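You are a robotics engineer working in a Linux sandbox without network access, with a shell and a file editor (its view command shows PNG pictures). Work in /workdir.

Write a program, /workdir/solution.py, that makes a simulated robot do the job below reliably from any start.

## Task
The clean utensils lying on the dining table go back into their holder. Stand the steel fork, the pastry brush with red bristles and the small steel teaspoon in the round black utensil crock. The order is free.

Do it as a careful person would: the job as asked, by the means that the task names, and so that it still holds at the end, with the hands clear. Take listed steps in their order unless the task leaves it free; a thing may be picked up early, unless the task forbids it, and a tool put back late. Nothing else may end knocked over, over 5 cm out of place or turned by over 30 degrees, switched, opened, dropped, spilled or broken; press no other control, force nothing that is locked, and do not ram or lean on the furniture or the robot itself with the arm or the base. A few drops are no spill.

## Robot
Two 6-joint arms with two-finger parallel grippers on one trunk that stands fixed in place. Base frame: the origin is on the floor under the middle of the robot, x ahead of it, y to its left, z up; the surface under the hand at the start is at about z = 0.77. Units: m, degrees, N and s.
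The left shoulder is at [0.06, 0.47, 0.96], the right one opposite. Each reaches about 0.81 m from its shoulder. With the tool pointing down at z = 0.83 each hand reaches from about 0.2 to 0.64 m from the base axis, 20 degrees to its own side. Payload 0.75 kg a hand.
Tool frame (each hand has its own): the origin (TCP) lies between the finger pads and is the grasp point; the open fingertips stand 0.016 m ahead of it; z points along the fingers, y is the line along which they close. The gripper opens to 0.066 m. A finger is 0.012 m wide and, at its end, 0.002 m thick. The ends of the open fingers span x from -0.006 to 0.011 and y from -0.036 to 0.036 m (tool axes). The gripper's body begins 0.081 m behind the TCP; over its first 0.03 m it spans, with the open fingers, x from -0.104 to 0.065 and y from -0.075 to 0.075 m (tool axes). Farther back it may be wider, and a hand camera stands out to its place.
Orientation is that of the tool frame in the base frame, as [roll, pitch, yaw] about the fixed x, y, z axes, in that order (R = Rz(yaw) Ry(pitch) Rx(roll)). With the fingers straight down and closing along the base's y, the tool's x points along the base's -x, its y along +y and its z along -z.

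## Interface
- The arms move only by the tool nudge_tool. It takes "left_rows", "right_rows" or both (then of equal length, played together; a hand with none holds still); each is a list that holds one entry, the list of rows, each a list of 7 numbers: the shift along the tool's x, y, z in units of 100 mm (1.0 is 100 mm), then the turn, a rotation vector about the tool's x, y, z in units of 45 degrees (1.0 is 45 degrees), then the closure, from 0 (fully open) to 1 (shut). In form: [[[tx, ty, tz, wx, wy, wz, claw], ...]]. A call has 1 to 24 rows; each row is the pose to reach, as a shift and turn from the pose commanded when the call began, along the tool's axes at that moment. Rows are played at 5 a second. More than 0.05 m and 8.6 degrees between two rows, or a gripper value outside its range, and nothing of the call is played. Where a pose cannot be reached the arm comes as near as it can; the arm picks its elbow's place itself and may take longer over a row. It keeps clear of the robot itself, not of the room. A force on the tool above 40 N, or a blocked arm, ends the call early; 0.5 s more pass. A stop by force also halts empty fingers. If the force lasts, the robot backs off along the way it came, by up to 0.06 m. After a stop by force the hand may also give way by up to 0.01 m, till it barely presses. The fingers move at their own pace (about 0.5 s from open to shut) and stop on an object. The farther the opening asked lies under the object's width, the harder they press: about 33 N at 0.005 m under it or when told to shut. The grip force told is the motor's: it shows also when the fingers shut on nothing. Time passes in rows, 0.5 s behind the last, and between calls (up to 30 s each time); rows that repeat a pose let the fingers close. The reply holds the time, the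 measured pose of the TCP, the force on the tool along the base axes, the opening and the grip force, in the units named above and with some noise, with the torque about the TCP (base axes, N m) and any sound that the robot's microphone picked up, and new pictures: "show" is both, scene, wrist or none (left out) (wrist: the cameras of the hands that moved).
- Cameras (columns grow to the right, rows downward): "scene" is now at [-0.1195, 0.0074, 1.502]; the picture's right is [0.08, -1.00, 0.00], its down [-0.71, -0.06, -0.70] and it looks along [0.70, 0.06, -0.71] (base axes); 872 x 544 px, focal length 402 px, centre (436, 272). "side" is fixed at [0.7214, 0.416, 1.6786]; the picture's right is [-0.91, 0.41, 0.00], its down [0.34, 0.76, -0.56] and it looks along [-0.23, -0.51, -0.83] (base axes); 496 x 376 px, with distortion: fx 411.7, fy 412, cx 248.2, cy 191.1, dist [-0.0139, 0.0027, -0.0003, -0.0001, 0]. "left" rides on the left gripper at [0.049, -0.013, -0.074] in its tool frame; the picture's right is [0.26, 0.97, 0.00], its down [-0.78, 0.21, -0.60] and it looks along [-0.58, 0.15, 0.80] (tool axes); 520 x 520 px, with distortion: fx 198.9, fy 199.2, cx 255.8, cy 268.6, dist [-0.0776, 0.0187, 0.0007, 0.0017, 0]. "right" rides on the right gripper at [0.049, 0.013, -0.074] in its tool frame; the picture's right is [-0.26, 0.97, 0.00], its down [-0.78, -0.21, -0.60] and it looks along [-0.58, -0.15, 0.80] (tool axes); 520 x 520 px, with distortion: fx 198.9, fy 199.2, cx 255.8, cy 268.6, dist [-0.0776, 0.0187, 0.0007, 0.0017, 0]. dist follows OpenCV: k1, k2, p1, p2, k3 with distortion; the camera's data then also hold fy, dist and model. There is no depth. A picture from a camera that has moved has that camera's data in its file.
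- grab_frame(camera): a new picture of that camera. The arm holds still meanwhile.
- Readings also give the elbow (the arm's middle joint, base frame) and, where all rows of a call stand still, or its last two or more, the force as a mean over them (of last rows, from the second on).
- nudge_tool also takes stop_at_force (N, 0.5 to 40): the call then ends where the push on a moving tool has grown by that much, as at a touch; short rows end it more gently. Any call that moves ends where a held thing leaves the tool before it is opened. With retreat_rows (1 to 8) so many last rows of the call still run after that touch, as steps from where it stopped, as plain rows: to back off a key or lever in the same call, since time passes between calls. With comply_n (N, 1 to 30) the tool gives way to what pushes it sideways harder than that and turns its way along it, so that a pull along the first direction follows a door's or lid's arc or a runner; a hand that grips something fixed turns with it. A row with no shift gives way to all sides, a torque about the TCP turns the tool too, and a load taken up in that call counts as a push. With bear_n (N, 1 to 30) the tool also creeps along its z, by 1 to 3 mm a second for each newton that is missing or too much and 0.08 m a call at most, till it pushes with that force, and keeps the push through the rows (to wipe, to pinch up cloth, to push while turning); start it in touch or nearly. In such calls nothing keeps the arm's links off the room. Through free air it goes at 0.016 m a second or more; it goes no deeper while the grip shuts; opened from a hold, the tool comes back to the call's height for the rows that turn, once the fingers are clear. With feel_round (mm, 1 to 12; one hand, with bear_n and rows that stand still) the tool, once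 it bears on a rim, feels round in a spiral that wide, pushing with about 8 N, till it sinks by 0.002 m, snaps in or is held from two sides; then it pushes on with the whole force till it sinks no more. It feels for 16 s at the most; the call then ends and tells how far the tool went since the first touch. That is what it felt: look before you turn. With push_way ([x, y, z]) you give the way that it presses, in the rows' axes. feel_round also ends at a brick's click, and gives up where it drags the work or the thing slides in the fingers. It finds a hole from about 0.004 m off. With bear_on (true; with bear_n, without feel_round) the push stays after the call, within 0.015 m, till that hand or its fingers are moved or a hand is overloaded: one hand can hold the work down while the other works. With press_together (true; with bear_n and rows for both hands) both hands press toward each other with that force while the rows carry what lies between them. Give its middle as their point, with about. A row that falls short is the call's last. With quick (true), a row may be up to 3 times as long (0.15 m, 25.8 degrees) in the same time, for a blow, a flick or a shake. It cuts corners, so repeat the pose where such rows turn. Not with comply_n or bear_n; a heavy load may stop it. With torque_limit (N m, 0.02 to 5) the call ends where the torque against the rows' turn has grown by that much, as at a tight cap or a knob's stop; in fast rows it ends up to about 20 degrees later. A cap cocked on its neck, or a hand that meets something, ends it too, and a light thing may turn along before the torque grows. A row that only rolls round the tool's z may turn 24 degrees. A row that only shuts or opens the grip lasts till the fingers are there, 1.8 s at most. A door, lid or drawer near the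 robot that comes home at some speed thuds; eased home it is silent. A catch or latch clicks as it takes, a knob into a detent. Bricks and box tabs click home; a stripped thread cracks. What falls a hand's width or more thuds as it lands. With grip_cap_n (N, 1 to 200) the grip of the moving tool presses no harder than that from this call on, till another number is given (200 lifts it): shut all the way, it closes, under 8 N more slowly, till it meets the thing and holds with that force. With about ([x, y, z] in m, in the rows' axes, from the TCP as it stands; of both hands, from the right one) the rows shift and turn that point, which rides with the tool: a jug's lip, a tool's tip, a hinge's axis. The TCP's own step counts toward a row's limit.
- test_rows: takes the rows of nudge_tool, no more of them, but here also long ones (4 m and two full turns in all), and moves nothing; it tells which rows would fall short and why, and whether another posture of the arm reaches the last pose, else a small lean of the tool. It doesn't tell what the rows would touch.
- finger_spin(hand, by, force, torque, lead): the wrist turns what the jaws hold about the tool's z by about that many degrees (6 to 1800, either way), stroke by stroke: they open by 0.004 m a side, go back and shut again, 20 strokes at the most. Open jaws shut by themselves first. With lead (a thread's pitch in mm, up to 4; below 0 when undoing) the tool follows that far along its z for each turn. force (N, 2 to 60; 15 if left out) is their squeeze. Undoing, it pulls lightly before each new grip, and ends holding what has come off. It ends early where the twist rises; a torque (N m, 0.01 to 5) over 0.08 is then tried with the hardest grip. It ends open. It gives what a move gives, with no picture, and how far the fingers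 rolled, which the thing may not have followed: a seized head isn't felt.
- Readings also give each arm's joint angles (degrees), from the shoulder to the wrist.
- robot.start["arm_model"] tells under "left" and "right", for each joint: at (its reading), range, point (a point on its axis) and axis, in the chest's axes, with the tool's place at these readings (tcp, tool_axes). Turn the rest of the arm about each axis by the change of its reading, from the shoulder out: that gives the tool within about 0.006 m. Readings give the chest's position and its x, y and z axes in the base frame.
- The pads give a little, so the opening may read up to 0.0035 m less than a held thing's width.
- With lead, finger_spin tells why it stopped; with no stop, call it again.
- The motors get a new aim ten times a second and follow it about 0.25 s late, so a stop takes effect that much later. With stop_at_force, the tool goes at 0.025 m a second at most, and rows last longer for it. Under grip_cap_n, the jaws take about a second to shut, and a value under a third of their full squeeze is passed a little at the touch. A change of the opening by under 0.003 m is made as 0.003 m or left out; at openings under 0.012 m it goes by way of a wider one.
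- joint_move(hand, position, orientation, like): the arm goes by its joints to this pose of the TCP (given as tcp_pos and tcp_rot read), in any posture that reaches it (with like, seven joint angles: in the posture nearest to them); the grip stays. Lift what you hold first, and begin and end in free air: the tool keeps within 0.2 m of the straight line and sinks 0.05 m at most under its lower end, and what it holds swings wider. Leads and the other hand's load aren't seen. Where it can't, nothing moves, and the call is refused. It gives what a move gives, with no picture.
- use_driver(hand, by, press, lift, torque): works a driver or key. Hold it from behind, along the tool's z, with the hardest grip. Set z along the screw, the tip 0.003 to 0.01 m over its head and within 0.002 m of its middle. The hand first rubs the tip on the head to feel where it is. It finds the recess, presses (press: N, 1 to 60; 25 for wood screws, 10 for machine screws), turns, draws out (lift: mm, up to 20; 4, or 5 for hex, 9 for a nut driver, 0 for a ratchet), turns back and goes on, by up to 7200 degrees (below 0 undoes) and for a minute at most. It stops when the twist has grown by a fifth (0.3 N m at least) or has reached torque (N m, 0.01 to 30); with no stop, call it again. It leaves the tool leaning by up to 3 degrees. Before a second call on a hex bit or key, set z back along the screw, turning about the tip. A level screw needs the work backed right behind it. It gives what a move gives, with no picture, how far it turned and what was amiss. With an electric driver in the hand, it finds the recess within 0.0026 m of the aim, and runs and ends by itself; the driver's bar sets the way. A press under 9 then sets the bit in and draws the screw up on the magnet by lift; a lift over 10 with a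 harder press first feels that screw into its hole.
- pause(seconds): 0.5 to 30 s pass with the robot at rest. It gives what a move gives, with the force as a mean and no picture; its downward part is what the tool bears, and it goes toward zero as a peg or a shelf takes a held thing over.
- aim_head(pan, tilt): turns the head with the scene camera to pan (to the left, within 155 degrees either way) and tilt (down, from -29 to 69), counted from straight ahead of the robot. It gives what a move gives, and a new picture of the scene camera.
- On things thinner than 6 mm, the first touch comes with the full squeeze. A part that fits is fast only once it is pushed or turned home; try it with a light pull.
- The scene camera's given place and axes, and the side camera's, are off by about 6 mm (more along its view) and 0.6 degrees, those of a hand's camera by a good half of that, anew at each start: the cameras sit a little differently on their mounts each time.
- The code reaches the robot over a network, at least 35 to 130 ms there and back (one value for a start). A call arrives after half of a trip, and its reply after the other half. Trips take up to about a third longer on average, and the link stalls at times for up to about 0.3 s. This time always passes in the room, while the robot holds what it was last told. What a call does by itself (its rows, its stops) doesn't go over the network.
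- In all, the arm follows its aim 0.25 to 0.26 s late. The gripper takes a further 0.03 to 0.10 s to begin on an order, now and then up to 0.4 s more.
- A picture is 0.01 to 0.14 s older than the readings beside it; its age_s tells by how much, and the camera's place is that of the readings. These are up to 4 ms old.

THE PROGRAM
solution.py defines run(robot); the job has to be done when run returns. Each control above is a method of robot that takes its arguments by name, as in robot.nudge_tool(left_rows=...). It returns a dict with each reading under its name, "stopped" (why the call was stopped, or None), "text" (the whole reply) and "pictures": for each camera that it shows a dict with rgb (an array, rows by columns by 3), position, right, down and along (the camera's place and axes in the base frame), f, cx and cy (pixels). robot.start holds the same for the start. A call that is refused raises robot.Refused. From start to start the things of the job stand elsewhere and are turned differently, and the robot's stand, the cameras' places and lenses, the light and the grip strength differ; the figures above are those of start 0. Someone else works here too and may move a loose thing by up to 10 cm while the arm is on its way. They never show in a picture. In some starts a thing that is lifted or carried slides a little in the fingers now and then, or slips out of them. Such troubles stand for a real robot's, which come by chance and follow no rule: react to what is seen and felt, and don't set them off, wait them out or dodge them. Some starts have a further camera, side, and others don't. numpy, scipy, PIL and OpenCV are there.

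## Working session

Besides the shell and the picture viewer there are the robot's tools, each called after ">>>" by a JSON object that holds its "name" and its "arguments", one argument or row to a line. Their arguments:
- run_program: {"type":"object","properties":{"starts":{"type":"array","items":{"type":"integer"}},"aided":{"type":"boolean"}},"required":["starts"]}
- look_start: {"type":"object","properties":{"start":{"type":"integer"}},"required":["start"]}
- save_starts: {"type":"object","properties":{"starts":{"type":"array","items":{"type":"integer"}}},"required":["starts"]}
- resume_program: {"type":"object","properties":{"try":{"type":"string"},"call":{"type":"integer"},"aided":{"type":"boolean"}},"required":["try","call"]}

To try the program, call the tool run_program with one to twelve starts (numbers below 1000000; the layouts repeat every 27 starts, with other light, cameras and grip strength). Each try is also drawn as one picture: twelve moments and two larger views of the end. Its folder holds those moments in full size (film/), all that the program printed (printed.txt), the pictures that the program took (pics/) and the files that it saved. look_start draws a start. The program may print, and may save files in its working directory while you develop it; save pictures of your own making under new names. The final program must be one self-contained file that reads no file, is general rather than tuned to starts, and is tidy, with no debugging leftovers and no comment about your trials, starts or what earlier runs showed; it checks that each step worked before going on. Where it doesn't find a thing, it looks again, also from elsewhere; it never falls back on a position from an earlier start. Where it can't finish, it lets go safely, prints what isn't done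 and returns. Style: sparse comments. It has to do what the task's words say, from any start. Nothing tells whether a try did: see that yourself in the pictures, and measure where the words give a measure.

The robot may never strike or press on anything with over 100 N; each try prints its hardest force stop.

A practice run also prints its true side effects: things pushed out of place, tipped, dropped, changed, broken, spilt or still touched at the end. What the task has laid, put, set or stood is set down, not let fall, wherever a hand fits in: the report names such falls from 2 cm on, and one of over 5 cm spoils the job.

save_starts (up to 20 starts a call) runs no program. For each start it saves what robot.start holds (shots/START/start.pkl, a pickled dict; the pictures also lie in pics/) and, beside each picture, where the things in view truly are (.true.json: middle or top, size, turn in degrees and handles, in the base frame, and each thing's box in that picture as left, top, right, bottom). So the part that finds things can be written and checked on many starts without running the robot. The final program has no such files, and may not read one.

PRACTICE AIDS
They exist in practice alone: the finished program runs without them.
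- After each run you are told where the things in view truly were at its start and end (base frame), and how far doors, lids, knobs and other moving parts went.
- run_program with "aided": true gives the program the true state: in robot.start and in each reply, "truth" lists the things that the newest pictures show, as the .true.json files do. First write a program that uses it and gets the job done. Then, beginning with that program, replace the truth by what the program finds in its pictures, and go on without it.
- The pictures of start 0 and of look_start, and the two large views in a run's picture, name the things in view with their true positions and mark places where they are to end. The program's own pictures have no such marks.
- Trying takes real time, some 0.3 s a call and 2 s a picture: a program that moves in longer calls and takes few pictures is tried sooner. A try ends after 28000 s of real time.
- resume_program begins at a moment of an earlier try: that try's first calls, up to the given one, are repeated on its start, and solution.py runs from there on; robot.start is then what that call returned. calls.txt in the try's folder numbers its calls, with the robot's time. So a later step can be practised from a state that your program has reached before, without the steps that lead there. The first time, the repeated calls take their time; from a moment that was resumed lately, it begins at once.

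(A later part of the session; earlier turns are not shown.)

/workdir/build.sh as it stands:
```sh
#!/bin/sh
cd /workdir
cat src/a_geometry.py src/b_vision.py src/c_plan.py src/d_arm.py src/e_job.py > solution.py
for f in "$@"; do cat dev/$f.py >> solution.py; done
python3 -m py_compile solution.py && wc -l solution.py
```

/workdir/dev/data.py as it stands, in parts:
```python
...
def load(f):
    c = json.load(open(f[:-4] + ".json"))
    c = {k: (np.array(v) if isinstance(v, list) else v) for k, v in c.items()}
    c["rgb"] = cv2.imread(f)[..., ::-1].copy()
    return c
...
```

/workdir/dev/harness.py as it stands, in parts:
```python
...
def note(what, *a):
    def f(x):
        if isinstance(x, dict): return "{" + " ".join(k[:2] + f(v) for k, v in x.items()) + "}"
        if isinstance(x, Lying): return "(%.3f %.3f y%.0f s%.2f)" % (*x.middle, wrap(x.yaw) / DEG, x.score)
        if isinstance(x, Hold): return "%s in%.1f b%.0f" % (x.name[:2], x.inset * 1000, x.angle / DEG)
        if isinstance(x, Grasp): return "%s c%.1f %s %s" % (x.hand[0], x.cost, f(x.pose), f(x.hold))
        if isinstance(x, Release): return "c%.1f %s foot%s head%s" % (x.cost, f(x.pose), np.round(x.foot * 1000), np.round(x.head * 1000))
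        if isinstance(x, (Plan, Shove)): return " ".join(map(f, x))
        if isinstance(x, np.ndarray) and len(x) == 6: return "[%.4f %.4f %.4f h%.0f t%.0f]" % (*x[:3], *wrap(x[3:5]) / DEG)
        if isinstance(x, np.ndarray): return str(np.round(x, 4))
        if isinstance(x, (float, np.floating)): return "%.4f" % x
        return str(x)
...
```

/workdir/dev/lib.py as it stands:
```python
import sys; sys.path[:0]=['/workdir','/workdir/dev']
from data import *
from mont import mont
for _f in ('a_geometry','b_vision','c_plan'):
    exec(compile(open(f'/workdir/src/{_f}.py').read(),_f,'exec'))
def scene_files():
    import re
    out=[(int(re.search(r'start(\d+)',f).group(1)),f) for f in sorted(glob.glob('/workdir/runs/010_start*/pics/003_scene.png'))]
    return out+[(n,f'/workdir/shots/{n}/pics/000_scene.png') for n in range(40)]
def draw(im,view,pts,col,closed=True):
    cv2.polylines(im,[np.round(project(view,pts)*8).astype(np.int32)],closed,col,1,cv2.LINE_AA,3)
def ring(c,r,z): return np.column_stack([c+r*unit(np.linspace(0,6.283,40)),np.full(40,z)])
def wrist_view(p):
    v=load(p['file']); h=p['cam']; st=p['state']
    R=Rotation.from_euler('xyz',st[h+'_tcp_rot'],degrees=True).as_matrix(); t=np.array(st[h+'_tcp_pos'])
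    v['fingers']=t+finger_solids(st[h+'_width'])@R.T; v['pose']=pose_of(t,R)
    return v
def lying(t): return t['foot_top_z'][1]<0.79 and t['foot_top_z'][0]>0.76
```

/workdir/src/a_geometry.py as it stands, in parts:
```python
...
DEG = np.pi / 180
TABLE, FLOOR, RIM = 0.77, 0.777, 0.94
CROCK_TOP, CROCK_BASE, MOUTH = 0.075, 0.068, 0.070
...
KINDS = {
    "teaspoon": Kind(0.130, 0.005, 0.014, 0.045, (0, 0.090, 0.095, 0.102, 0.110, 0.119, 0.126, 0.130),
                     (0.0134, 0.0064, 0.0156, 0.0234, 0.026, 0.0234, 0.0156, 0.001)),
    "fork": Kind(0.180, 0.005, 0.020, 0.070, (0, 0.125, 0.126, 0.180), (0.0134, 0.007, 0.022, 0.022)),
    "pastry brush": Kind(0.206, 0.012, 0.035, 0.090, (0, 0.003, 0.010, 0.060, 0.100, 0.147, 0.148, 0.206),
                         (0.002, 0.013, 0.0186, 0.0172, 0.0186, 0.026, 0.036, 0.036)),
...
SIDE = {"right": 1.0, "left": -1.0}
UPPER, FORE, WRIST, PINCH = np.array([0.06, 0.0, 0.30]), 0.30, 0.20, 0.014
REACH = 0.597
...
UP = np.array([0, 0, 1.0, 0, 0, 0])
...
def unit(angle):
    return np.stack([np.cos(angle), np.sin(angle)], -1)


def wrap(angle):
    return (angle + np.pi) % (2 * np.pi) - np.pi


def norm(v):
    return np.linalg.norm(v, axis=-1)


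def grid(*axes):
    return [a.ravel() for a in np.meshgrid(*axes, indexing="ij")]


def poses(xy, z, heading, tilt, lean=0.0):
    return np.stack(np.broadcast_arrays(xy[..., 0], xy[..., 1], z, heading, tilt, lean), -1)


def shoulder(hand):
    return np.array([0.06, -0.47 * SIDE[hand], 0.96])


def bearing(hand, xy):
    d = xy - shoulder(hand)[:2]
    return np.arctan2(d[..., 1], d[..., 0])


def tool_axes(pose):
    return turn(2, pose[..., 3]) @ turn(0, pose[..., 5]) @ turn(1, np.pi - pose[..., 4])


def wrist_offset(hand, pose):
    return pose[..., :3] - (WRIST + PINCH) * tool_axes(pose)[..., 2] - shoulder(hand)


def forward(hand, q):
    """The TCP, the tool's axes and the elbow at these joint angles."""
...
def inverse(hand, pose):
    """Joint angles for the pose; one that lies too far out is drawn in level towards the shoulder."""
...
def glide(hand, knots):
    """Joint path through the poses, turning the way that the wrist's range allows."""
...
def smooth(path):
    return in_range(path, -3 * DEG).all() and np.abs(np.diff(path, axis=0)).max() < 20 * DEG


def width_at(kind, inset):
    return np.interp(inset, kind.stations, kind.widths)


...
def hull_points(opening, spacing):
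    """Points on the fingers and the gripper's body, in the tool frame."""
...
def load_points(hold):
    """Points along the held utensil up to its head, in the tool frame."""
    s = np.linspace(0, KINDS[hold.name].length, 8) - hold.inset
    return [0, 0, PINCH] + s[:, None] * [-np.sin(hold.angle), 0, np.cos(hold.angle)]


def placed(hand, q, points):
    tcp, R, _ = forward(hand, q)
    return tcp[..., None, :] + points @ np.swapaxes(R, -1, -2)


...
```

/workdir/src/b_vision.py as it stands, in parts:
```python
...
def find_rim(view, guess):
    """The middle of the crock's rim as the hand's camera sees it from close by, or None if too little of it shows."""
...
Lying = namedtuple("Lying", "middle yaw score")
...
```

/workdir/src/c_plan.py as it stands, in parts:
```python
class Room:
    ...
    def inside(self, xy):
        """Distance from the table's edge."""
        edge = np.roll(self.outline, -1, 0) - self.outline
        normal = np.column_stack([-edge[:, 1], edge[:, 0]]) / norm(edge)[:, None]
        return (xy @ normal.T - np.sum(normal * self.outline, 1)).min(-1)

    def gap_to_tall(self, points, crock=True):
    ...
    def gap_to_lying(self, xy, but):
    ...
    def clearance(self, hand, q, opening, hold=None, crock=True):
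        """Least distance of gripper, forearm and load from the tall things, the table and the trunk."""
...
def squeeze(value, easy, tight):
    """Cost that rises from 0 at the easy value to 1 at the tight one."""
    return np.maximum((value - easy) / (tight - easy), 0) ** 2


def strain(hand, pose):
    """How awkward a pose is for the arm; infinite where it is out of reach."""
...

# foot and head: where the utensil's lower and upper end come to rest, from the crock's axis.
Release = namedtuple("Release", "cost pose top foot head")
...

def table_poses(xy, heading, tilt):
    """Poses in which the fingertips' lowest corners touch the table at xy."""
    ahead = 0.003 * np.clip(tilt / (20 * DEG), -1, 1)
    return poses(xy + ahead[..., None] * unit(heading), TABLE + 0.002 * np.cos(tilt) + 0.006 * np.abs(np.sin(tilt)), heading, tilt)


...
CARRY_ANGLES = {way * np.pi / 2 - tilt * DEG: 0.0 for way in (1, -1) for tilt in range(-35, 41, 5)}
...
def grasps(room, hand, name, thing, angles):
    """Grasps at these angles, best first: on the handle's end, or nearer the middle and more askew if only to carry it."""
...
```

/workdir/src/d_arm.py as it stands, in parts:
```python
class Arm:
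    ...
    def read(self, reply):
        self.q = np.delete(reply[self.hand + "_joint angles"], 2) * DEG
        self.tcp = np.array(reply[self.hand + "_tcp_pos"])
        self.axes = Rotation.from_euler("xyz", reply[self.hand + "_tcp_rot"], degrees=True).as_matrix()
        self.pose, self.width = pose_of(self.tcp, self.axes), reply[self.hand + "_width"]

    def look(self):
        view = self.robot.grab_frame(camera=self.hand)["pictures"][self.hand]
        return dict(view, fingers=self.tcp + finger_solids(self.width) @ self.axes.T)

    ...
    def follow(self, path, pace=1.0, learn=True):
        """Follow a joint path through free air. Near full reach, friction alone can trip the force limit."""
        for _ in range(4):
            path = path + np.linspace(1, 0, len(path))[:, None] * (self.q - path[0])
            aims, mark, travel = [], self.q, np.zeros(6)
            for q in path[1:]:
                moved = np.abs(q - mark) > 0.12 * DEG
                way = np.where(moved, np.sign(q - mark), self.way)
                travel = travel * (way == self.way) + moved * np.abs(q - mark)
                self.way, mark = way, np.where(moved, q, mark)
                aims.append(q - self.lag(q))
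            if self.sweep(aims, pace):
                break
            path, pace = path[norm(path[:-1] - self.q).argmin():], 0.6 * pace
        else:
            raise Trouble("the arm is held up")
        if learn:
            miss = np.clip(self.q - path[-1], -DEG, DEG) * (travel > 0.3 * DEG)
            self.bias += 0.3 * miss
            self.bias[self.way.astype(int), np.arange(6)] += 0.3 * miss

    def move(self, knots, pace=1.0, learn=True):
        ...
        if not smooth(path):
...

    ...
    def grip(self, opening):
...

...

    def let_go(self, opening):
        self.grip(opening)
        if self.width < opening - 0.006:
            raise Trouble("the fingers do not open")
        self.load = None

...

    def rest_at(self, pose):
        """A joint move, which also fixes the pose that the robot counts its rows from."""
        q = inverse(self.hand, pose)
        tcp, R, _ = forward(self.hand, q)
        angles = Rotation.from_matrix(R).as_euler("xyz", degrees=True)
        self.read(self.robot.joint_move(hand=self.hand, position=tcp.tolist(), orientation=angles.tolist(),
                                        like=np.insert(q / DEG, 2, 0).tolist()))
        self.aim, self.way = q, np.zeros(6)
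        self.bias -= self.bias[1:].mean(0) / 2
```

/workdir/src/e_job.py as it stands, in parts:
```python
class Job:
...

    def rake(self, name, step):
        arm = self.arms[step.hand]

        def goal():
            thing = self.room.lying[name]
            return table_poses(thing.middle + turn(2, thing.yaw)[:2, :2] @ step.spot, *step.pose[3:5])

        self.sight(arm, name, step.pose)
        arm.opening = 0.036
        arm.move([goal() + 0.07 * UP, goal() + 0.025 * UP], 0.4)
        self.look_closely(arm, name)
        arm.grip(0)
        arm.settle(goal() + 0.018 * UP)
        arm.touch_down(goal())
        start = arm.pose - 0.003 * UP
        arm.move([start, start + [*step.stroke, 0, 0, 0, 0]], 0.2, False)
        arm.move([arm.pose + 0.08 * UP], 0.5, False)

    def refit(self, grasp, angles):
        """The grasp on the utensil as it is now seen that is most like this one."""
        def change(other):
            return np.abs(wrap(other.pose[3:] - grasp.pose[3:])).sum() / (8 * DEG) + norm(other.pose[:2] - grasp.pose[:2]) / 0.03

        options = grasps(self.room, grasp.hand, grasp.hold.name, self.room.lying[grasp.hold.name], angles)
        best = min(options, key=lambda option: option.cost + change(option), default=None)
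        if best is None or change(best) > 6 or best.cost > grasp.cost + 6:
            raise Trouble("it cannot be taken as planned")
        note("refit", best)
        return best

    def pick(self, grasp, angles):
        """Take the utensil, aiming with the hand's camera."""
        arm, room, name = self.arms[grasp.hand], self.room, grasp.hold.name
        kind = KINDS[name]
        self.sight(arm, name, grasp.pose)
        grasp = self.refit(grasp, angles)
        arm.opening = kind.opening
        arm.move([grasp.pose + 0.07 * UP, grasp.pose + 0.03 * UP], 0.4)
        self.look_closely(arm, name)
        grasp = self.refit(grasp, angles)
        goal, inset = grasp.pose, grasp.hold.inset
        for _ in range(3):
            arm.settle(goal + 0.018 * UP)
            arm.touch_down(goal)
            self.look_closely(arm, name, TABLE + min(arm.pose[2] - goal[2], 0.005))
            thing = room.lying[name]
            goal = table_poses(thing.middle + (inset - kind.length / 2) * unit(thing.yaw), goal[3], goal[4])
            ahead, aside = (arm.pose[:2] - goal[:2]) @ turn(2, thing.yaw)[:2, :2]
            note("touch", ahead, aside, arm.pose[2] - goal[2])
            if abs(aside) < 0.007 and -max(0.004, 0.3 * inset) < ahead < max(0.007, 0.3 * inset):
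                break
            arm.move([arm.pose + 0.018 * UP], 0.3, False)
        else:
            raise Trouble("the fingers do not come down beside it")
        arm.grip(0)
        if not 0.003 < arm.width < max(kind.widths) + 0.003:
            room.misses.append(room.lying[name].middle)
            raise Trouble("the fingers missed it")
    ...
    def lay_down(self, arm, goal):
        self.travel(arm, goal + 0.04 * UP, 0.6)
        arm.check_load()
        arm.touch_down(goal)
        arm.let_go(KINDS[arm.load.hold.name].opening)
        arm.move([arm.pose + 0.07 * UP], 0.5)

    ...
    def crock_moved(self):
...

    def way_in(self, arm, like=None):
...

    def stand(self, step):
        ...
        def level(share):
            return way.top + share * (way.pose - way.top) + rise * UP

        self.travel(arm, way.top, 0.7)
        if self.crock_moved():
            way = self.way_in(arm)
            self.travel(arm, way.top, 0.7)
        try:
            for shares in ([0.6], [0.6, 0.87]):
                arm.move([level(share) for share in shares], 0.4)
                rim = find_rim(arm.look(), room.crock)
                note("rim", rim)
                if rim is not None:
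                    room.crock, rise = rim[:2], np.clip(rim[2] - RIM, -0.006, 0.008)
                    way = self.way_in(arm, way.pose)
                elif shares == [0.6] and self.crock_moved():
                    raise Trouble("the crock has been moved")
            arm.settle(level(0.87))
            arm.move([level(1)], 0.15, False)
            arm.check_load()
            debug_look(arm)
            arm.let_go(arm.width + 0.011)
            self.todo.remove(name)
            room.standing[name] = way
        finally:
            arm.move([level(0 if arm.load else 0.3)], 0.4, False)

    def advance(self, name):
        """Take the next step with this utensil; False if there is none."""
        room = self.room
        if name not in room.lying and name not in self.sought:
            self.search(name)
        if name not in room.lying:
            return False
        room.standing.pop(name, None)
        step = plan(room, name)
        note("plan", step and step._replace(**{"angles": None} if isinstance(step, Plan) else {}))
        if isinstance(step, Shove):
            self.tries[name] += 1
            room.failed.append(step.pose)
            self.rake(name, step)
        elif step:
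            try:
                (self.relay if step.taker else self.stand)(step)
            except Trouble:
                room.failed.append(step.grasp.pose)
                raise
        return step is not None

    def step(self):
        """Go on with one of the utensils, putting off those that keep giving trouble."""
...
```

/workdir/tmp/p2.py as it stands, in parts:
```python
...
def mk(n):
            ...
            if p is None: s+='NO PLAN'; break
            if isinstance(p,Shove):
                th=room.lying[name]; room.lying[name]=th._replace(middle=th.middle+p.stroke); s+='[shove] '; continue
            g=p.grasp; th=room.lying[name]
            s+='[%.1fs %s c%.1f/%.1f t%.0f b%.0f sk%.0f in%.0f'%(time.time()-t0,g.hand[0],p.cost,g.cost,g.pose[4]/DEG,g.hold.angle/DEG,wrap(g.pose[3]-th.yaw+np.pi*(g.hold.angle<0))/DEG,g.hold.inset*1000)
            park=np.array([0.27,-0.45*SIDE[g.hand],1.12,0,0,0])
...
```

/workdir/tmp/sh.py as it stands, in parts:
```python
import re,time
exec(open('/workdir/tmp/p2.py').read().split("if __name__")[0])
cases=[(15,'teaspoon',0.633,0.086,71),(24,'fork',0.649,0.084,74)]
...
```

```bash
cd /workdir && cat > dev/ed.py <<'E'
def sub(path, old, new, count=1):
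    s=open(path).read()
    assert s.count(old)>=1, (path, old)
    if count==1: assert s.count(old)==1, (path, old, s.count(old))
    open(path,'w').write(s.replace(old,new))
def cut(path, start, end, new=""):
    s=open(path).read(); i=s.index(start); j=s.index(end,i) if end else len(s)
    open(path,'w').write(s[:i]+new+s[j:])
A,B,C,D,E=[f'/workdir/src/{n}.py' for n in ('a_geometry','b_vision','c_plan','d_arm','e_job')]
E
python3 - <<'EOF'
exec(open('/workdir/dev/ed.py').read())
cut(C,'# foot and head','def table_poses(','''# top: the pose above the mouth; foot and upper: where the utensil's ends come to rest, from the crock's axis.
Release = namedtuple("Release", "cost pose top foot upper")


def lowered(way, share):
    """The pose at this share of the way down: straight through the mouth, then over to the foot's place."""
    aside = np.clip((share - 0.35) / 0.45, 0, 1)
    return way.top + (way.pose - way.top) * [aside, aside, share, 0, 0, 0]


def release(room, hand, hold, like=None):
    """How to let the held utensil down into the crock, already leaning towards a free part of the wall near its foot."""
    kind = KINDS[hold.name]
    drop, short = kind.length - hold.inset, kind.length < RIM - FLOOR
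    heading, slant, offset, aside = grid(np.arange(0, 360, 6) * DEG, np.array([-16, -12, 12, 16] if short else [-13, -9, 9, 13]) * DEG,
                                         (0.012, 0.020) if short else (0.004, 0.014), [0] if short else (-0.022, 0, 0.022))
    wall, outward = unit(heading + np.pi * (slant > 0)), bearing(hand, room.crock)
    foot = offset[:, None] * wall + aside[:, None] * unit(heading + np.pi / 2)
    upper = foot + (np.sqrt(0.065 ** 2 - aside ** 2) - offset)[:, None] * wall
    held = foot + drop * np.abs(np.sin(slant))[:, None] * wall
    pose = poses(room.crock + held, FLOOR + drop * np.cos(slant), outward + wrap(heading - outward), slant - hold.angle)
    cost = (0.6 if short else 0.3) * (offset < offset.max()) + (1.2 if short else 0.4) * (np.abs(slant) < slant.max()) + 0.3 * (aside != 0)
    cost += 0.5 * squeeze(np.abs(pose[:, 4]), 60 * DEG, 85 * DEG)
    cost += 1.0 * (hold.angle < 0) if short else squeeze(norm(held) + kind.height / 2, 0.046, 0.058)
    for name, other in room.standing.items():
        apart = norm(np.linspace(foot - other.foot, upper - other.upper, 4)).min(0)
        cost += (1.5 if name == "teaspoon" else 1) * squeeze(apart, 0.036, 0.018)
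    if like is not None:
        cost += (norm(wrap(pose[:, 3:] - like[3:])) / (15 * DEG)) ** 2 + (norm(pose[:, :2] - like[:2]) / 0.04) ** 2
    keep = np.flatnonzero(norm(wrist_offset(hand, pose)) < REACH + (0.01 if like is not None else -0.015))
    keep = keep[np.argsort(cost[keep])[:500]]
    pose, foot, upper, cost = pose[keep], foot[keep], upper[keep], cost[keep]

    # A utensil can only droop the way the fingers point, so it enters a little to the other side of the axis.
    entry = 0.008 * np.sign(hold.angle) * unit(pose[:, 3])
    top = pose + np.pad(entry - foot, ((0, 0), (0, 4))) + (RIM + 0.035 - FLOOR) * UP
    stray = norm(placed(hand, inverse(hand, top - 0.035 * UP), load_points(hold))[:, -1, :2] - room.crock)
    local = hull_points(width_at(kind, hold.inset) + 0.012, 0.013) - [0, 0, PINCH]
    points = pose[:, None, :3] + local[local[:, 2] > -0.155] @ np.swapaxes(tool_axes(pose), 1, 2)
    xy = points[..., :2] - room.crock
    below = RIM * (np.abs(norm(xy) - (MOUTH + CROCK_TOP) / 2) < 0.010)
    for name, other in room.standing.items():
        below = np.maximum(below, (FLOOR + KINDS[name].length) * (norm(xy - other.upper) < 0.025))
    fall = (below + 0.007 - points[..., 2]).max(-1, initial=0.003)
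    pose[:, 2] += fall
    cost += strain(hand, pose) + (fall / 0.034) ** 2 + (fall > 0.05) + (like is None) * squeeze(stray, 0.012, 0.032)
    for k in np.argsort(cost)[:20]:
        if np.isfinite(cost[k]) and fall[k] < 0.075 and (stray[k] < 0.04 or like is not None):
            path = glide(hand, [top[k], pose[k]])
            if smooth(path) and room.clearance(hand, path, 0.02, crock=False).min() > 0.02:
                return Release(cost[k], pose[k], top[k], foot[k], upper[k])
    return None


''')

# arm
sub(D,'''        """Follow a joint path through free air. Near full reach, friction alone can trip the force limit."""
        for _ in range(4):
''','''        """Follow a joint path through free air."""
        for _ in range(6):
''')
sub(D,'''            path, pace = path[norm(path[:-1] - self.q).argmin():], 0.6 * pace
        else:
''','''            at = norm(path[:-1] - self.q).argmin()
            # Near full reach friction alone trips the rows' force limit; a short joint move gets past that.
            if norm(wrist_offset(self.hand, self.pose)) > 0.565:
                self.hop(aims[min(at + 2, len(aims) - 1)])
                at += 3
                if at >= len(aims):
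                    return
            path = path[at:]
        else:
''')
cut(D,'    def rest_at(',None,'''    def hop(self, aim):
        """A joint move, which also fixes the pose that the robot counts its rows from."""
        tcp, R, _ = forward(self.hand, aim)
        angles = Rotation.from_matrix(R).as_euler("xyz", degrees=True)
        self.read(self.robot.joint_move(hand=self.hand, position=tcp.tolist(), orientation=angles.tolist(),
                                        like=np.insert(aim / DEG, 2, 0).tolist()))
        self.aim = aim

    def rest_at(self, pose):
        self.hop(inverse(self.hand, pose))
        self.way = np.zeros(6)
        self.bias -= self.bias[1:].mean(0) / 2
''')
sub(D,'''    def let_go(self, opening):
        self.grip(opening)
        if self.width < opening - 0.006:
''','''    def let_go(self, by):
        self.grip(self.width + by)
        if self.width < self.opening - 0.006:
''')

# job
cut(E,'    def rake(','    def refit(')
sub(E,'''        arm.opening = kind.opening
''','''        arm.opening = grasp.opening
''')
sub(E,'''        goal, inset = grasp.pose, grasp.hold.inset
''','''        goal, inset, arm.opening = grasp.pose, grasp.hold.inset, grasp.opening
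''')
sub(E,'if abs(aside) < 0.007 and','if abs(aside) < max(0.6 * grasp.slack, 0.004) and')
sub(E,'arm.let_go(KINDS[arm.load.hold.name].opening)','arm.let_go(0.026)')
sub(E,'arm.let_go(arm.width + 0.011)','arm.let_go(0.011)')
sub(E,'return way.top + share * (way.pose - way.top) + rise * UP','return lowered(way, share) + rise * UP')
sub(E,'''            for shares in ([0.6], [0.6, 0.87]):
                arm.move([level(share) for share in shares], 0.4)
                rim = find_rim(arm.look(), room.crock)
                note("rim", rim)
                if rim is not None:
                    room.crock, rise = rim[:2], np.clip(rim[2] - RIM, -0.006, 0.008)
                    way = self.way_in(arm, way.pose)
                elif shares == [0.6] and self.crock_moved():
''','''            for shares in ([0.35, 0.6], [0.6, 0.8, 0.87]):
                arm.move([level(share) for share in shares], 0.4)
                view = arm.look()
                rim = find_rim(view, room.crock)
                note("rim", rim)
                if rim is not None:
                    # The hand's camera judges the rim's distance less well than its bearing.
                    ahead = np.sign(way.pose[4]) * unit(way.pose[3])
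                    room.crock = rim[:2] - ahead * ((rim[:2] - self.crock) @ ahead + 0.007) / 2
                    rise, way = np.clip(rim[2] - RIM, -0.006, 0.008), self.way_in(arm, way.pose)
                elif shares[-1] == 0.6 and self.crock_moved():
''')
sub(E,'''                view = arm.look()
                rim = find_rim(view, room.crock)
''','''                rim = find_rim(arm.look(), room.crock)
''')
sub(E,'''            arm.move([level(0 if arm.load else 0.3)], 0.4, False)''','''            arm.move([level(0) if arm.load else arm.pose + 0.1 * UP], 0.4, False)''')
cut(E,'        if isinstance(step, Shove):','            try:\n                (self.relay','        if step:\n')
sub(E,'''step and step._replace(**{"angles": None} if isinstance(step, Plan) else {}))''','''step and step._replace(angles=None))''')
H='/workdir/dev/harness.py'
sub(H,'isinstance(x, (Plan, Shove))','isinstance(x, Plan)')
sub(H,'np.round(x.head * 1000)','np.round(x.upper * 1000)')
sub(H,'''return "%s c%.1f %s %s" % (x.hand[0], x.cost, f(x.pose), f(x.hold))''','''return "%s c%.1f %s %s op%.0f sl%.0f" % (x.hand[0], x.cost, f(x.pose), f(x.hold), x.opening * 1000, x.slack * 1000)''')
P='/workdir/tmp/p2.py'
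cut(P,'            if isinstance(p,Shove):','            g=p.grasp')
sub(P,'r.head','r.upper')
sub(P,"""in%.0f'%(""","""in%.0f r%.3f'%(""")
sub(P,"g.hold.inset*1000)","g.hold.inset*1000,norm(wrist_offset(g.hand,g.pose)))")
EOF
./build.sh harness && (python3 tmp/p2.py $(seq 0 13) > tmp/pa.txt & python3 tmp/p2.py $(seq 14 26) > tmp/pb.txt; wait); cat tmp/pa.txt tmp/pb.txt | cut -c1-260
```

```text
1182 solution.py
== 0 r 0.748
  te [0.7s l c8.1/0.0 t10 b-100 sk0 in45 r0.545 ->(0.47 0.14 60)] [0.1s r c5.6/5.6 t35 b55 sk0 in14 r0.561] rel c4.7 wall-155 th-71 lam-16 off20 fall64 reach0.532 q[88 35 78] 0.2s
  fo [0.6s r c5.5/1.6 t-30 b120 sk-10 in119 r0.528 ->(0.52 -0.21 -60)] [0.3s r c1.4/1.4 t-25 b-65 sk0 in20 r0.551] rel c1.3 wall137 th74 lam9 off26 fall19 reach0.546 q[-92  34 103] 0.2s
  pa [0.3s r c2.0/2.0 t-25 b-65 sk0 in35 r0.555] rel c1.9 wall-129 th74 lam9 off22 fall9 reach0.577 q[ 80  44 -92] 0.2s
== 1 r 0.669
  te [0.4s l c5.4/0.0 t5 b85 sk0 in45 r0.541 ->(0.47 0.11 45)] [0.2s r c2.9/2.9 t30 b60 sk0 in14 r0.565] rel c2.4 wall18 th-44 lam16 off12 fall35 reach0.583 q[ 20  45 150] 0.2s
  fo [1.0s r c3.3/0.0 t0 b-90 sk0 in70 r0.556 ->(0.47 -0.08 120)] [0.4s r c1.1/1.1 t20 b70 sk0 in20 r0.549] rel c0.9 wall-50 th-57 lam13 off22 fall9 reach0.549 q[ -54   37 -110] 0.2s
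  pa [0.8s l c5.8/1.8 t-30 b120 sk-10 in153 r0.565 ->(0.49 0.01 75)] [0.6s r c1.4/1.4 t10 b80 sk0 in35 r0.551] rel c1.4 wall67 th-71 lam9 off22 fall6 reach0.552 q[79 56 81] 0.3s
== 2 r 0.752
  te [0.9s l c7.6/0.0 t-10 b-80 sk0 in45 r0.545 ->(0.45 0.12 60)] [0.1s r c5.5/5.5 t30 b60 sk0 in14 r0.552] rel c5.1 wall149 th-76 lam-16 off20 fall66 reach0.547 q[-92  43 -74] 0.2s
  fo [0.6s r c3.8/0.2 t-25 b115 sk0 in70 r0.560 ->(0.47 -0.13 120)] [0.2s r c1.4/1.4 t-25 b-65 sk0 in20 r0.533] rel c1.3 wall-137 th74 lam9 off26 fall19 reach0.551 q[  90   34 -101] 0.3s
  pa [0.7s l c11.4/5.7 t35 b55 sk-30 in58 r0.587 ->(0.51 0.00 0)] [0.3s r c2.5/2.5 t-25 b-65 sk0 in35 r0.553] rel c2.3 wall130 th74 lam9 off26 fall8 reach0.572 q[-81  44  94] 0.3s
== 3 r 0.622
  te [0.6s l c4.9/0.0 t15 b75 sk0 in45 r0.477 ->(0.46 0.02 0)] [0.2s r c2.0/2.0 t35 b55 sk0 in14 r0.542] rel c1.1 wall23 th-39 lam16 off20 fall33 reach0.561 q[ 22  47 144] 0.3s
  fo [1.1s r c6.2/1.8 t35 b-125 sk0 in119 r0.556 ->(0.46 -0.23 90)] [0.6s r c1.0/1.0 t20 b70 sk0 in20 r0.412] rel c0.8 wall-69 th-57 lam13 off22 fall9 reach0.532 q[-62  55 -90] 0.2s
  pa [1.0s l c3.5/0.0 t-5 b95 sk0 in90 r0.543 ->(0.45 0.09 60)] [0.8s r c1.2/1.2 t15 b75 sk0 in35 r0.560] rel c1.1 wall72 th-66 lam9 off22 fall3 reach0.524 q[74 60 77] 0.3s
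== 4 r 0.607
  te [0.7s l c4.6/0.0 t-20 b-70 sk0 in45 r0.475 ->(0.44 0.00 0)] [0.2s r c1.9/1.9 t35 b55 sk0 in14 r0.516] rel c1.1 wall35 th-39 lam16 off20 fall33 reach0.556 q[ 31  52 127] 0.3s
  fo [0.6s r c2.2/2.2 t-10 b-80 sk0 in20 r0.558] rel c2.0 wall-115 th89 lam9 off14 fall30 reach0.549 q[  89   89 -114] 0.2s
  pa [1.8s l c3.4/0.0 t-5 b-85 sk0 in90 r0.542 ->(0.42 0.09 75)] [1.0s r c1.3/1.3 t20 b70 sk0 in35 r0.541] rel c1.2 wall72 th-61 lam9 off22 fall3 reach0.516 q[68 59 81] 0.4s
== 5 r 0.601
  te [1.6s l c7.0/1.9 t-30 b120 sk-20 in45 r0.572 ->(0.49 0.11 60)] [0.2s r c1.9/1.9 t35 b55 sk0 in14 r0.556] rel c1.1 wall-39 th-39 lam16 off20 fall33 reach0.554 q[ -33   54 -122] 0.3s
  fo [1.1s l c8.2/4.1 t35 b-125 sk-30 in95 r0.575 ->(0.50 0.05 75)] [0.8s r c0.9/0.9 t20 b70 sk0 in20 r0.558] rel c0.8 wall83 th-57 lam13 off22 fall9 reach0.539 q[60 69 83] 0.3s
  pa [1.8s l c3.6/0.0 t-20 b-70 sk0 in90 r0.478 ->(0.40 0.14 75)] [1.0s r c1.4/1.4 t20 b70 sk0 in35 r0.564] rel c1.2 wall-83 th-61 lam9 off26 fall4 reach0.537 q[-65  70 -80] 0.3s
== 6 r 0.696
  te [0.5s l c9.2/0.6 t-30 b-60 sk0 in29 r0.559 ->(0.52 0.00 0)] [0.2s r c4.3/4.3 t30 b60 sk0 in14 r0.560] rel c3.9 wall12 th-48 lam12 off12 fall33 reach0.586 q[ 17  40 157] 0.3s
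  fo [0.5s r c1.4/1.4 t15 b75 sk0 in20 r0.473] rel c1.3 wall-44 th-62 lam13 off22 fall19 reach0.560 q[ -56   30 -114] 0.3s
  pa [0.8s l c5.2/1.4 t-25 b115 sk0 in153 r0.560 ->(0.51 0.05 75)] [0.6s r c1.5/1.5 t25 b65 sk0 in35 r0.549] rel c1.2 wall-164 th-74 lam-9 off26 fall8 reach0.504 q[93 49 66] 0.4s
== 7 r 0.580
  te [1.0s l c4.2/0.0 t10 b-100 sk0 in45 r0.553 ->(0.45 0.13 45)] [0.3s r c1.8/1.8 t35 b55 sk0 in14 r0.554] rel c1.0 wall-58 th-39 lam16 off20 fall33 reach0.555 q[ -39   66 -103] 0.3s
  fo [0.9s r c0.7/0.7 t-25 b-65 sk0 in20 r0.504] rel c0.6 wall68 th52 lam-13 off14 fall9 reach0.558 q[ 53  75 -93] 0.3s
  pa [1.8s l c5.2/1.4 t-30 b120 sk0 in153 r0.563 ->(0.50 -0.03 90)] [1.0s r c1.4/1.4 t20 b70 sk0 in35 r0.532] rel c1.3 wall-90 th-57 lam13 off22 fall3 reach0.536 q[-59  75 -79] 0.3s
== 8 r 0.743
  te [0.5s l c7.2/7.2 t20 b70 sk0 in14 r0.454] rel c7.1 wall167 th-86 lam-16 off20 fall71 reach0.579 q[121  22  56] 0.3s
  fo [0.4s r c1.3/1.3 t-25 b-65 sk0 in20 r0.471] rel c1.2 wall-146 th74 lam9 off14 fall19 reach0.559 q[ 84  46 -99] 0.3s
  pa [0.6s l c6.1/0.6 t-30 b-60 sk10 in90 r0.559 ->(0.49 0.09 30)] [0.5s r c3.0/3.0 t25 b65 sk0 in35 r0.566] rel c2.6 wall-126 th-74 lam-9 off26 fall25 reach0.577 q[78 49 89] 0.3s
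== 9 r 0.694
  te [0.6s l c7.4/0.0 t15 b75 sk0 in45 r0.528 ->(0.44 0.03 15)] [0.2s r c4.1/4.1 t25 b65 sk0 in14 r0.522] rel c3.8 wall12 th-53 lam12 off12 fall43 reach0.572 q[ 24  31 150] 0.3s
  fo [0.5s r c1.4/1.4 t20 b70 sk0 in20 r0.460] rel c1.2 wall-49 th-61 lam9 off26 fall15 reach0.565 q[ -57   37 -110] 0.3s
  pa [0.9s l c3.7/0.0 t10 b80 sk0 in90 r0.546 ->(0.47 0.11 45)] [0.6s r c1.5/1.5 t25 b65 sk0 in35 r0.558] rel c1.2 wall-163 th-74 lam-9 off26 fall8 reach0.502 q[93 49 66] 0.3s
== 10 r 0.526
  te [1.8s l c4.2/0.0 t-20 b110 sk0 in45 r0.474 ->(0.45 0.13 45)] [0.3s r c1.8/1.8 t35 b55 sk0 in14 r0.553] rel c1.0 wall93 th-39 lam16 off20 fall33 reach0.552 q[38 89 74] 0.3s
  fo [0.9s r c0.6/0.6 t-25 b-65 sk0 in20 r0.439] rel c0.5 wall-75 th52 lam-13 off14 fall9 reach0.521 q[-54  77 104] 0.3s
  pa [0.9s r c2.6/2.6 t35 b55 sk-6 in35 r0.563] rel c1.1 wall149 th-64 lam-9 off26 fall6 reach0.408 q[-76  64 -61] 0.2s
== 11 r 0.512
  te [0.9s l c4.2/0.0 t-20 b-70 sk0 in45 r0.542 ->(0.44 0.16 45)] [0.3s r c1.9/1.9 t35 b55 sk0 in14 r0.567] rel c1.0 wall-105 th-39 lam16 off20 fall33 reach0.554 q[-35  96 -65] 0.2s
  fo [3.6s l c7.0/3.2 t-30 b120 sk-10 in147 r0.520 ->(0.46 0.18 -135)] [0.9s l c1.1/1.1 t-25 b-65 sk0 in20 r0.543] rel c1.0 wall147 th74 lam9 off14 fall19 reach0.547 q[  87   45 -103] 0.2s
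  pa [1.1s l c1.5/1.5 t-25 b-65 sk0 in35 r0.468] rel c1.4 wall-133 th74 lam9 off26 fall8 reach0.544 q[-90  39 104] 0.2s
== 12 r 0.691
  te [1.1s l c12.7/4.6 t35 b55 sk-30 in45 r0.581 ->(0.50 0.05 15)] [0.2s r c3.9/3.9 t30 b60 sk0 in14 r0.559] rel c3.5 wall17 th-48 lam12 off12 fall33 reach0.584 q[ 24  41 148] 0.2s
  fo [0.5s l c3.0/3.0 t-10 b-80 sk0 in20 r0.572] rel c2.5 wall-135 th89 lam9 off26 fall30 reach0.560 q[-114   43  122] 0.2s
  pa [0.7s l c2.4/2.4 t15 b75 sk0 in35 r0.380] rel c2.1 wall165 th-84 lam-9 off26 fall16 reach0.556 q[101  48  67] 0.2s
== 13 r 0.572
  te [1.7s l c4.2/0.0 t-5 b95 sk0 in45 r0.547 ->(0.45 0.13 45)] [0.2s r c1.8/1.8 t35 b55 sk0 in14 r0.555] rel c1.0 wall-63 th-39 lam16 off20 fall33 reach0.554 q[-39  70 -98] 0.2s
  fo [1.3s r c5.8/1.8 t-30 b120 sk-10 in119 r0.557 ->(0.39 -0.13 -75)] [0.7s r c0.8/0.8 t-20 b-70 sk0 in20 r0.561] rel c0.8 wall69 th57 lam-13 off14 fall19 reach0.550 q[ 59  76 -97] 0.2s
  pa [1.1s l c7.9/4.0 t-30 b120 sk-10 in189 r0.574 ->(0.50 0.01 75)] [0.8s r c1.4/1.4 t20 b70 sk0 in35 r0.533] rel c1.3 wall-95 th-61 lam9 off22 fall10 reach0.540 q[-62  83 -75] 0.3s
== 14 r 0.547
  te [1.6s l c4.1/0.0 t10 b-100 sk0 in45 r0.558 ->(0.48 0.10 75)] [0.2s r c1.8/1.8 t35 b55 sk0 in14 r0.554] rel c1.0 wall-82 th-39 lam16 off20 fall33 reach0.556 q[-39  82 -83] 0.2s
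  fo [0.6s r c2.8/2.8 t30 b60 sk-6 in20 r0.459] rel c0.4 wall74 th-47 lam13 off14 fall3 reach0.542 q[48 77 83] 0.2s
  pa [0.8s r c1.9/1.9 t15 b75 sk3 in35 r0.569] rel c1.4 wall106 th-66 lam9 off22 fall3 reach0.545 q[63 95 68] 0.2s
== 15 r 0.470
  te [1.0s l c4.5/0.5 t-25 b115 sk10 in45 r0.561 ->(0.48 0.10 75)] [0.3s r c1.8/1.8 t35 b55 sk0 in14 r0.553] rel c1.0 wall-110 th-39 lam16 off20 fall33 reach0.520 q[-34  94 -57] 0.2s
  fo [0.6s r c1.6/1.6 t10 b80 sk0 in20 r0.563] rel c1.4 wall72 th-71 lam9 off22 fall17 reach0.372 q[88 64 50] 0.2s
  pa [1.1s r c6.5/2.6 t-30 b120 sk10 in153 r0.576 ->(0.46 -0.10 135)] [0.8s r c1.3/1.3 t20 b70 sk-3 in35 r0.563] rel c0.7 wall28 th-61 lam9 off14 fall4 reach0.360 q[95 34 62] 0.2s
== 16 r 0.725
  te [0.6s l c7.9/0.0 t-20 b110 sk0 in45 r0.531 ->(0.40 0.14 75)] [0.2s r c5.5/5.5 t30 b60 sk0 in14 r0.549] rel c5.1 wall-146 th-76 lam-16 off20 fall66 reach0.532 q[93 48 70] 0.3s
  fo [0.3s r c1.5/1.5 t25 b65 sk0 in20 r0.516] rel c1.2 wall134 th-74 lam-9 off26 fall19 reach0.533 q[-93  38 -73] 0.3s
  pa [0.8s l c6.6/1.8 t-30 b120 sk10 in153 r0.553 ->(0.45 0.03 60)] [0.3s r c2.0/2.0 t5 b85 sk0 in35 r0.555] rel c2.0 wall2 th-76 lam9 off22 fall14 reach0.578 q[84 30 89] 0.2s
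== 17 r 0.685
  te [1.0s l c15.8/8.0 t35 b55 sk-40 in45 r0.591 ->(0.41 -0.14 -60)] [0.1s r c3.5/3.5 t25 b65 sk0 in14 r0.531] rel c3.2 wall-17 th-49 lam16 off12 fall46 reach0.585 q[ -24   41 -148] 0.3s
  fo [0.4s r c1.2/1.2 t20 b70 sk0 in20 r0.504] rel c1.1 wall44 th-57 lam13 off22 fall9 reach0.559 q[ 48  33 121] 0.3s
  pa [0.8s l c3.7/0.0 t-5 b-85 sk0 in90 r0.553 ->(0.47 0.11 60)] [0.5s r c1.5/1.5 t25 b65 sk0 in35 r0.555] rel c1.2 wall164 th-74 lam-9 off26 fall8 reach0.490 q[-96  48 -63] 0.2s
== 18 r 0.655
  te [0.5s l c5.5/5.5 t30 b60 sk0 in14 r0.520] rel c5.1 wall148 th-76 lam-16 off20 fall66 reach0.537 q[93 45 72] 0.2s
  fo [1.7s l c5.0/1.5 t-25 b115 sk-10 in119 r0.519 ->(0.40 -0.03 90)] [0.8s r c1.0/1.0 t-30 b-60 sk0 in20 r0.430] rel c0.7 wall-16 th47 lam-13 off22 fall7 reach0.556 q[  9  33 -12] 0.3s
  pa [1.0s l c1.4/1.4 t-25 b-65 sk0 in35 r0.442] rel c1.3 wall-132 th74 lam9 off26 fall8 reach0.550 q[-88  40 102] 0.2s
== 19 r 0.543
  te [0.8s l c5.0/0.0 t15 b75 sk0 in45 r0.558 ->(0.41 0.18 60)] [0.3s r c2.0/2.0 t35 b55 sk0 in14 r0.568] rel c1.0 wall82 th-39 lam16 off20 fall33 reach0.553 q[39 82 82] 0.3s
  fo [0.8s r c1.5/1.5 t20 b70 sk-3 in20 r0.569] rel c0.7 wall-80 th-61 lam9 off14 fall15 reach0.546 q[-61  87 -73] 0.3s
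  pa [1.8s l c4.1/0.1 t20 b-110 sk0 in90 r0.561 ->(0.48 0.07 75)] [1.2s r c1.5/1.5 t25 b65 sk0 in35 r0.546] rel c1.3 wall-148 th-74 lam-9 off26 fall8 reach0.418 q[85 70 53] 0.3s
== 20 r 0.610
  te [1.0s l c4.7/0.0 t-10 b-80 sk0 in45 r0.546 ->(0.45 0.14 75)] [0.3s r c1.9/1.9 t35 b55 sk0 in14 r0.562] rel c1.1 wall35 th-39 lam16 off20 fall33 reach0.559 q[ 31  53 127] 0.3s
  fo [2.5s l c8.4/3.5 t35 b-125 sk-20 in119 r0.574 ->(0.43 0.11 75)] [1.0s r c0.9/0.9 t20 b70 sk0 in20 r0.556] rel c0.8 wall-75 th-57 lam13 off22 fall9 reach0.531 q[-62  60 -86] 0.2s
  pa [1.5s l c4.6/0.7 t-30 b120 sk0 in122 r0.555 ->(0.45 0.06 75)] [1.3s r c1.3/1.3 t15 b75 sk0 in35 r0.550] rel c1.2 wall73 th-66 lam9 off22 fall3 reach0.513 q[75 60 75] 0.3s
== 21 r 0.695
  te [0.6s l c7.0/0.1 t-20 b-70 sk0 in45 r0.552 ->(0.43 0.14 60)] [0.2s r c4.2/4.2 t30 b60 sk0 in14 r0.559] rel c3.8 wall-13 th-48 lam12 off12 fall33 reach0.585 q[ -18   40 -156] 0.3s
  fo [0.8s r c4.4/0.4 t-30 b120 sk0 in70 r0.562 ->(0.47 -0.13 120)] [0.5s r c1.4/1.4 t-25 b-65 sk0 in20 r0.533] rel c1.3 wall151 th74 lam9 off26 fall19 reach0.546 q[-82  63 105] 0.3s
  pa [0.6s r c1.6/1.6 t20 b70 sk0 in35 r0.545] rel c1.5 wall43 th-61 lam9 off26 fall12 reach0.563 q[ 52  31 118] 0.3s
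== 22 r 0.515
  te [2.0s l c4.3/0.0 t-20 b110 sk0 in45 r0.548 ->(0.45 0.13 45)] [0.4s r c1.8/1.8 t35 b55 sk0 in14 r0.553] rel c1.0 wall-99 th-39 lam16 off20 fall33 reach0.550 q[-37  92 -69] 0.2s
  fo [1.0s r c0.6/0.6 t-25 b-65 sk0 in20 r0.459] rel c0.5 wall69 th52 lam-13 off14 fall9 reach0.498 q[  56   70 -103] 0.3s
  pa [2.1s l c5.7/1.8 t-30 b120 sk-10 in153 r0.565 ->(0.45 0.09 60)] [1.3s r c1.3/1.3 t20 b70 sk0 in35 r0.550] rel c1.2 wall112 th-61 lam9 off26 fall4 reach0.529 q[56 96 64] 0.2s
== 23 r 0.709
  te [0.5s l c7.8/0.2 t25 b-115 sk0 in45 r0.549 ->(0.47 0.09 60)] [0.2s r c4.9/4.9 t25 b65 sk0 in14 r0.560] rel c4.6 wall-9 th-53 lam12 off12 fall43 reach0.585 q[ -16   33 -159] 0.3s
  fo [0.4s r c1.7/1.7 t-25 b-65 sk0 in20 r0.524] rel c1.3 wall155 th74 lam9 off26 fall19 reach0.546 q[-83  59 104] 0.3s
  pa [0.8s r c4.4/0.3 t-25 b115 sk0 in90 r0.564 ->(0.47 -0.11 -45)] [0.5s r c1.8/1.8 t-25 b-65 sk0 in35 r0.559] rel c1.7 wall-133 th74 lam9 off26 fall8 reach0.518 q[  96   40 -111] 0.2s
== 24 r 0.718
  te [0.7s l c8.3/0.0 t-10 b-80 sk0 in45 r0.557 ->(0.44 0.04 0)] [0.1s r c5.5/5.5 t30 b60 sk0 in14 r0.558] rel c5.1 wall-145 th-76 lam-16 off20 fall66 reach0.530 q[92 50 70] 0.2s
  fo [1.3s l c15.8/11.0 t35 b-125 sk50 in119 r0.590 ->(0.49 -0.03 105)] [0.3s r c1.4/1.4 t-25 b-65 sk0 in20 r0.550] rel c1.3 wall129 th74 lam9 off26 fall19 reach0.541 q[-89  44 104] 0.3s
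  pa [1.1s l c4.1/0.0 t-5 b95 sk0 in90 r0.556 ->(0.43 0.07 60)] [0.4s r c1.8/1.8 t10 b80 sk0 in35 r0.550] rel c1.8 wall3 th-71 lam9 off22 fall6 reach0.579 q[ 72  32 100] 0.3s
== 25 r 0.505
  te [1.6s l c4.5/0.4 t-20 b110 sk10 in45 r0.561 ->(0.49 0.11 60)] [0.3s r c1.8/1.8 t35 b55 sk0 in14 r0.556] rel c1.0 wall110 th-39 lam16 off20 fall33 reach0.554 q[34 98 61] 0.2s
  fo [0.7s r c1.0/1.0 t20 b70 sk0 in20 r0.393] rel c0.7 wall-70 th-61 lam9 off14 fall15 reach0.486 q[-64  76 -68] 0.2s
  pa [0.8s r c2.7/2.7 t-30 b-60 sk6 in35 r0.572] rel c1.2 wall-15 th51 lam-9 off26 fall3 reach0.442 q[-61  40  88] 0.3s
== 26 r 0.553
  te [0.7s l c6.4/0.0 t-20 b110 sk0 in45 r0.476 ->(0.44 0.02 75)] [1.1s r c2.9/2.9 t30 b60 sk0 in14 r0.482] rel c1.8 wall-76 th-44 lam16 off12 fall35 reach0.550 q[-45  79 -83] 0.3s
  fo [0.7s r c1.1/1.1 t15 b75 sk0 in20 r0.404] rel c1.0 wall52 th-62 lam13 off22 fall19 reach0.430 q[87 35 72] 0.2s
  pa [1.2s l c3.8/0.0 t-5 b-85 sk0 in90 r0.539 ->(0.45 0.11 60)] [0.8s r c1.7/1.7 t20 b70 sk0 in35 r0.561] rel c1.5 wall-20 th-61 lam9 off26 fall19 reach0.480 q[-73  47 -82] 0.2s
```

```bash
cd /workdir && cat > tmp/p3.py <<'E'
exec(open('/workdir/tmp/p2.py').read().split("if __name__")[0])
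rng=np.random.default_rng(int(sys.argv[1]))
bad=0;N=0
for n in range(27):
  for name in KINDS:
    for k in range(3):
        room=mk(n); th=room.lying[name]
        while True:
            d=rng.uniform(0.05,0.1)*unit(rng.uniform(0,6.283)); t=Lying(th.middle+d,th.yaw+rng.uniform(-.5,.5),1)
            body=t.middle+np.linspace(-.5,.5,7)[:,None]*KINDS[name].length*unit(t.yaw)
            if room.inside(body).min()>0.01 and room.gap_to_tall(np.insert(body,2,TABLE,-1)).min()>0.005 and room.gap_to_lying(body,name).min()>0.01: break
        room.lying[name]=t; N+=1
        c=min([g.cost for h in SIDE for g in grasps(room,h,name,t,CARRY_ANGLES)[:1]],default=np.inf)
        if c>10: print(n,name[:2],np.round(t.middle,3),'%.0f'%(t.yaw/DEG),'c %.1f'%c,'reach',np.round([norm(t.middle-shoulder(h)[:2]) for h in SIDE],3),'crock %.3f bottle %.3f'%(norm(t.middle-room.crock),norm(t.middle-room.bottle) if room.bottle is not None else 9),flush=True)
print(N)
E
python3 tmp/p3.py 1 > tmp/pa.txt & python3 tmp/p3.py 2 > tmp/pb.txt; wait; cat tmp/pa.txt tmp/pb.txt
```

```text
1 pa [ 0.684 -0.007] -182 c 11.3 reach [0.777 0.786] crock 0.251 bottle 0.101
3 fo [ 0.659 -0.111] -141 c 12.0 reach [0.699 0.835] crock 0.153 bottle 0.222
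10 fo [ 0.515 -0.117] 33 c inf reach [0.576 0.743] crock 0.116 bottle 0.232
11 fo [ 0.486 -0.07 ] 166 c inf reach [0.584 0.688] crock 0.082 bottle 0.212
11 fo [ 0.509 -0.069] 170 c inf reach [0.602 0.702] crock 0.094 bottle 0.193
13 pa [0.685 0.068] -140 c inf reach [0.825 0.743] crock 0.345 bottle 0.110
17 te [0.785 0.267] 66 c inf reach [1.034 0.753] crock 0.422 bottle 0.124
22 fo [ 0.518 -0.072] 30 c inf reach [0.607 0.71 ] crock 0.117 bottle 0.316
24 fo [0.724 0.028] 102 c inf reach [0.83  0.798] crock 0.197 bottle 0.120
24 fo [0.729 0.114] 97 c inf reach [0.888 0.757] crock 0.284 bottle 0.044
24 fo [0.677 0.16 ] 65 c 11.4 reach [0.882 0.691] crock 0.331 bottle 0.089
243
0 fo [ 0.665 -0.187] -83 c inf reach [0.668 0.893] crock 0.084 bottle 0.243
1 pa [0.673 0.065] -161 c 11.9 reach [0.814 0.735] crock 0.324 bottle 0.104
8 pa [0.604 0.031] -106 c 14.9 reach [0.74  0.699] crock 0.139 bottle 0.190
11 fo [ 0.512 -0.045] 172 c 10.7 reach [0.621 0.685] crock 0.116 bottle 0.176
11 fo [ 0.532 -0.054] 178 c inf reach [0.629 0.705] crock 0.120 bottle 0.166
14 fo [ 0.527 -0.215] 42 c inf reach [0.532 0.829] crock 0.123 bottle 0.274
14 fo [ 0.682 -0.193] 18 c inf reach [0.681 0.909] crock 0.161 bottle 0.135
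17 te [0.786 0.302] 59 c inf reach [1.059 0.745] crock 0.455 bottle 0.159
18 fo [0.605 0.049] 183 c 11.3 reach [0.752 0.689] crock 0.114 bottle 0.216
18 fo [0.611 0.054] 194 c 17.7 reach [0.761 0.69 ] crock 0.122 bottle 0.208
22 pa [0.674 0.088] -137 c inf reach [0.83  0.723] crock 0.330 bottle 0.118
24 fo [0.671 0.029] 87 c inf reach [0.789 0.754] crock 0.202 bottle 0.145
243
```

>>> {"name": "resume_program", "arguments": {
  "try": "runs/016_start206",
  "call": 12,
  "aided": true
}}

```text
start 206: the program ran to its end; ended at 431 s after 193 calls; force stops 0; side effects: none; picture: runs/020_start206/film.png
truly, at the start (base frame, m): teaspoon middle [0.708, 0.308, 0.772], turned 71.0 degrees; utensil crock middle [0.657, -0.135, 0.855], turned 13.0 degrees; pastry brush middle [0.476, 0.15, 0.776], turned 172.0 degrees; fork middle [0.473, 0.013, 0.772], turned 67.0 degrees
truly, at the end (base frame, m): teaspoon middle [0.618, -0.112, 0.839], turned -71.0 degrees; utensil crock middle [0.657, -0.135, 0.855], turned 13.0 degrees; pastry brush middle [0.701, -0.157, 0.876], turned 179.0 degrees; fork middle [0.684, -0.108, 0.861], turned -138.0 degrees
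teaspoon: it cannot be taken as planned
teaspoon: the fingers missed it
teaspoon: the fingers missed it
teaspoon: the fingers missed it
The teaspoon, the fork and the pastry brush stand in the crock.
```

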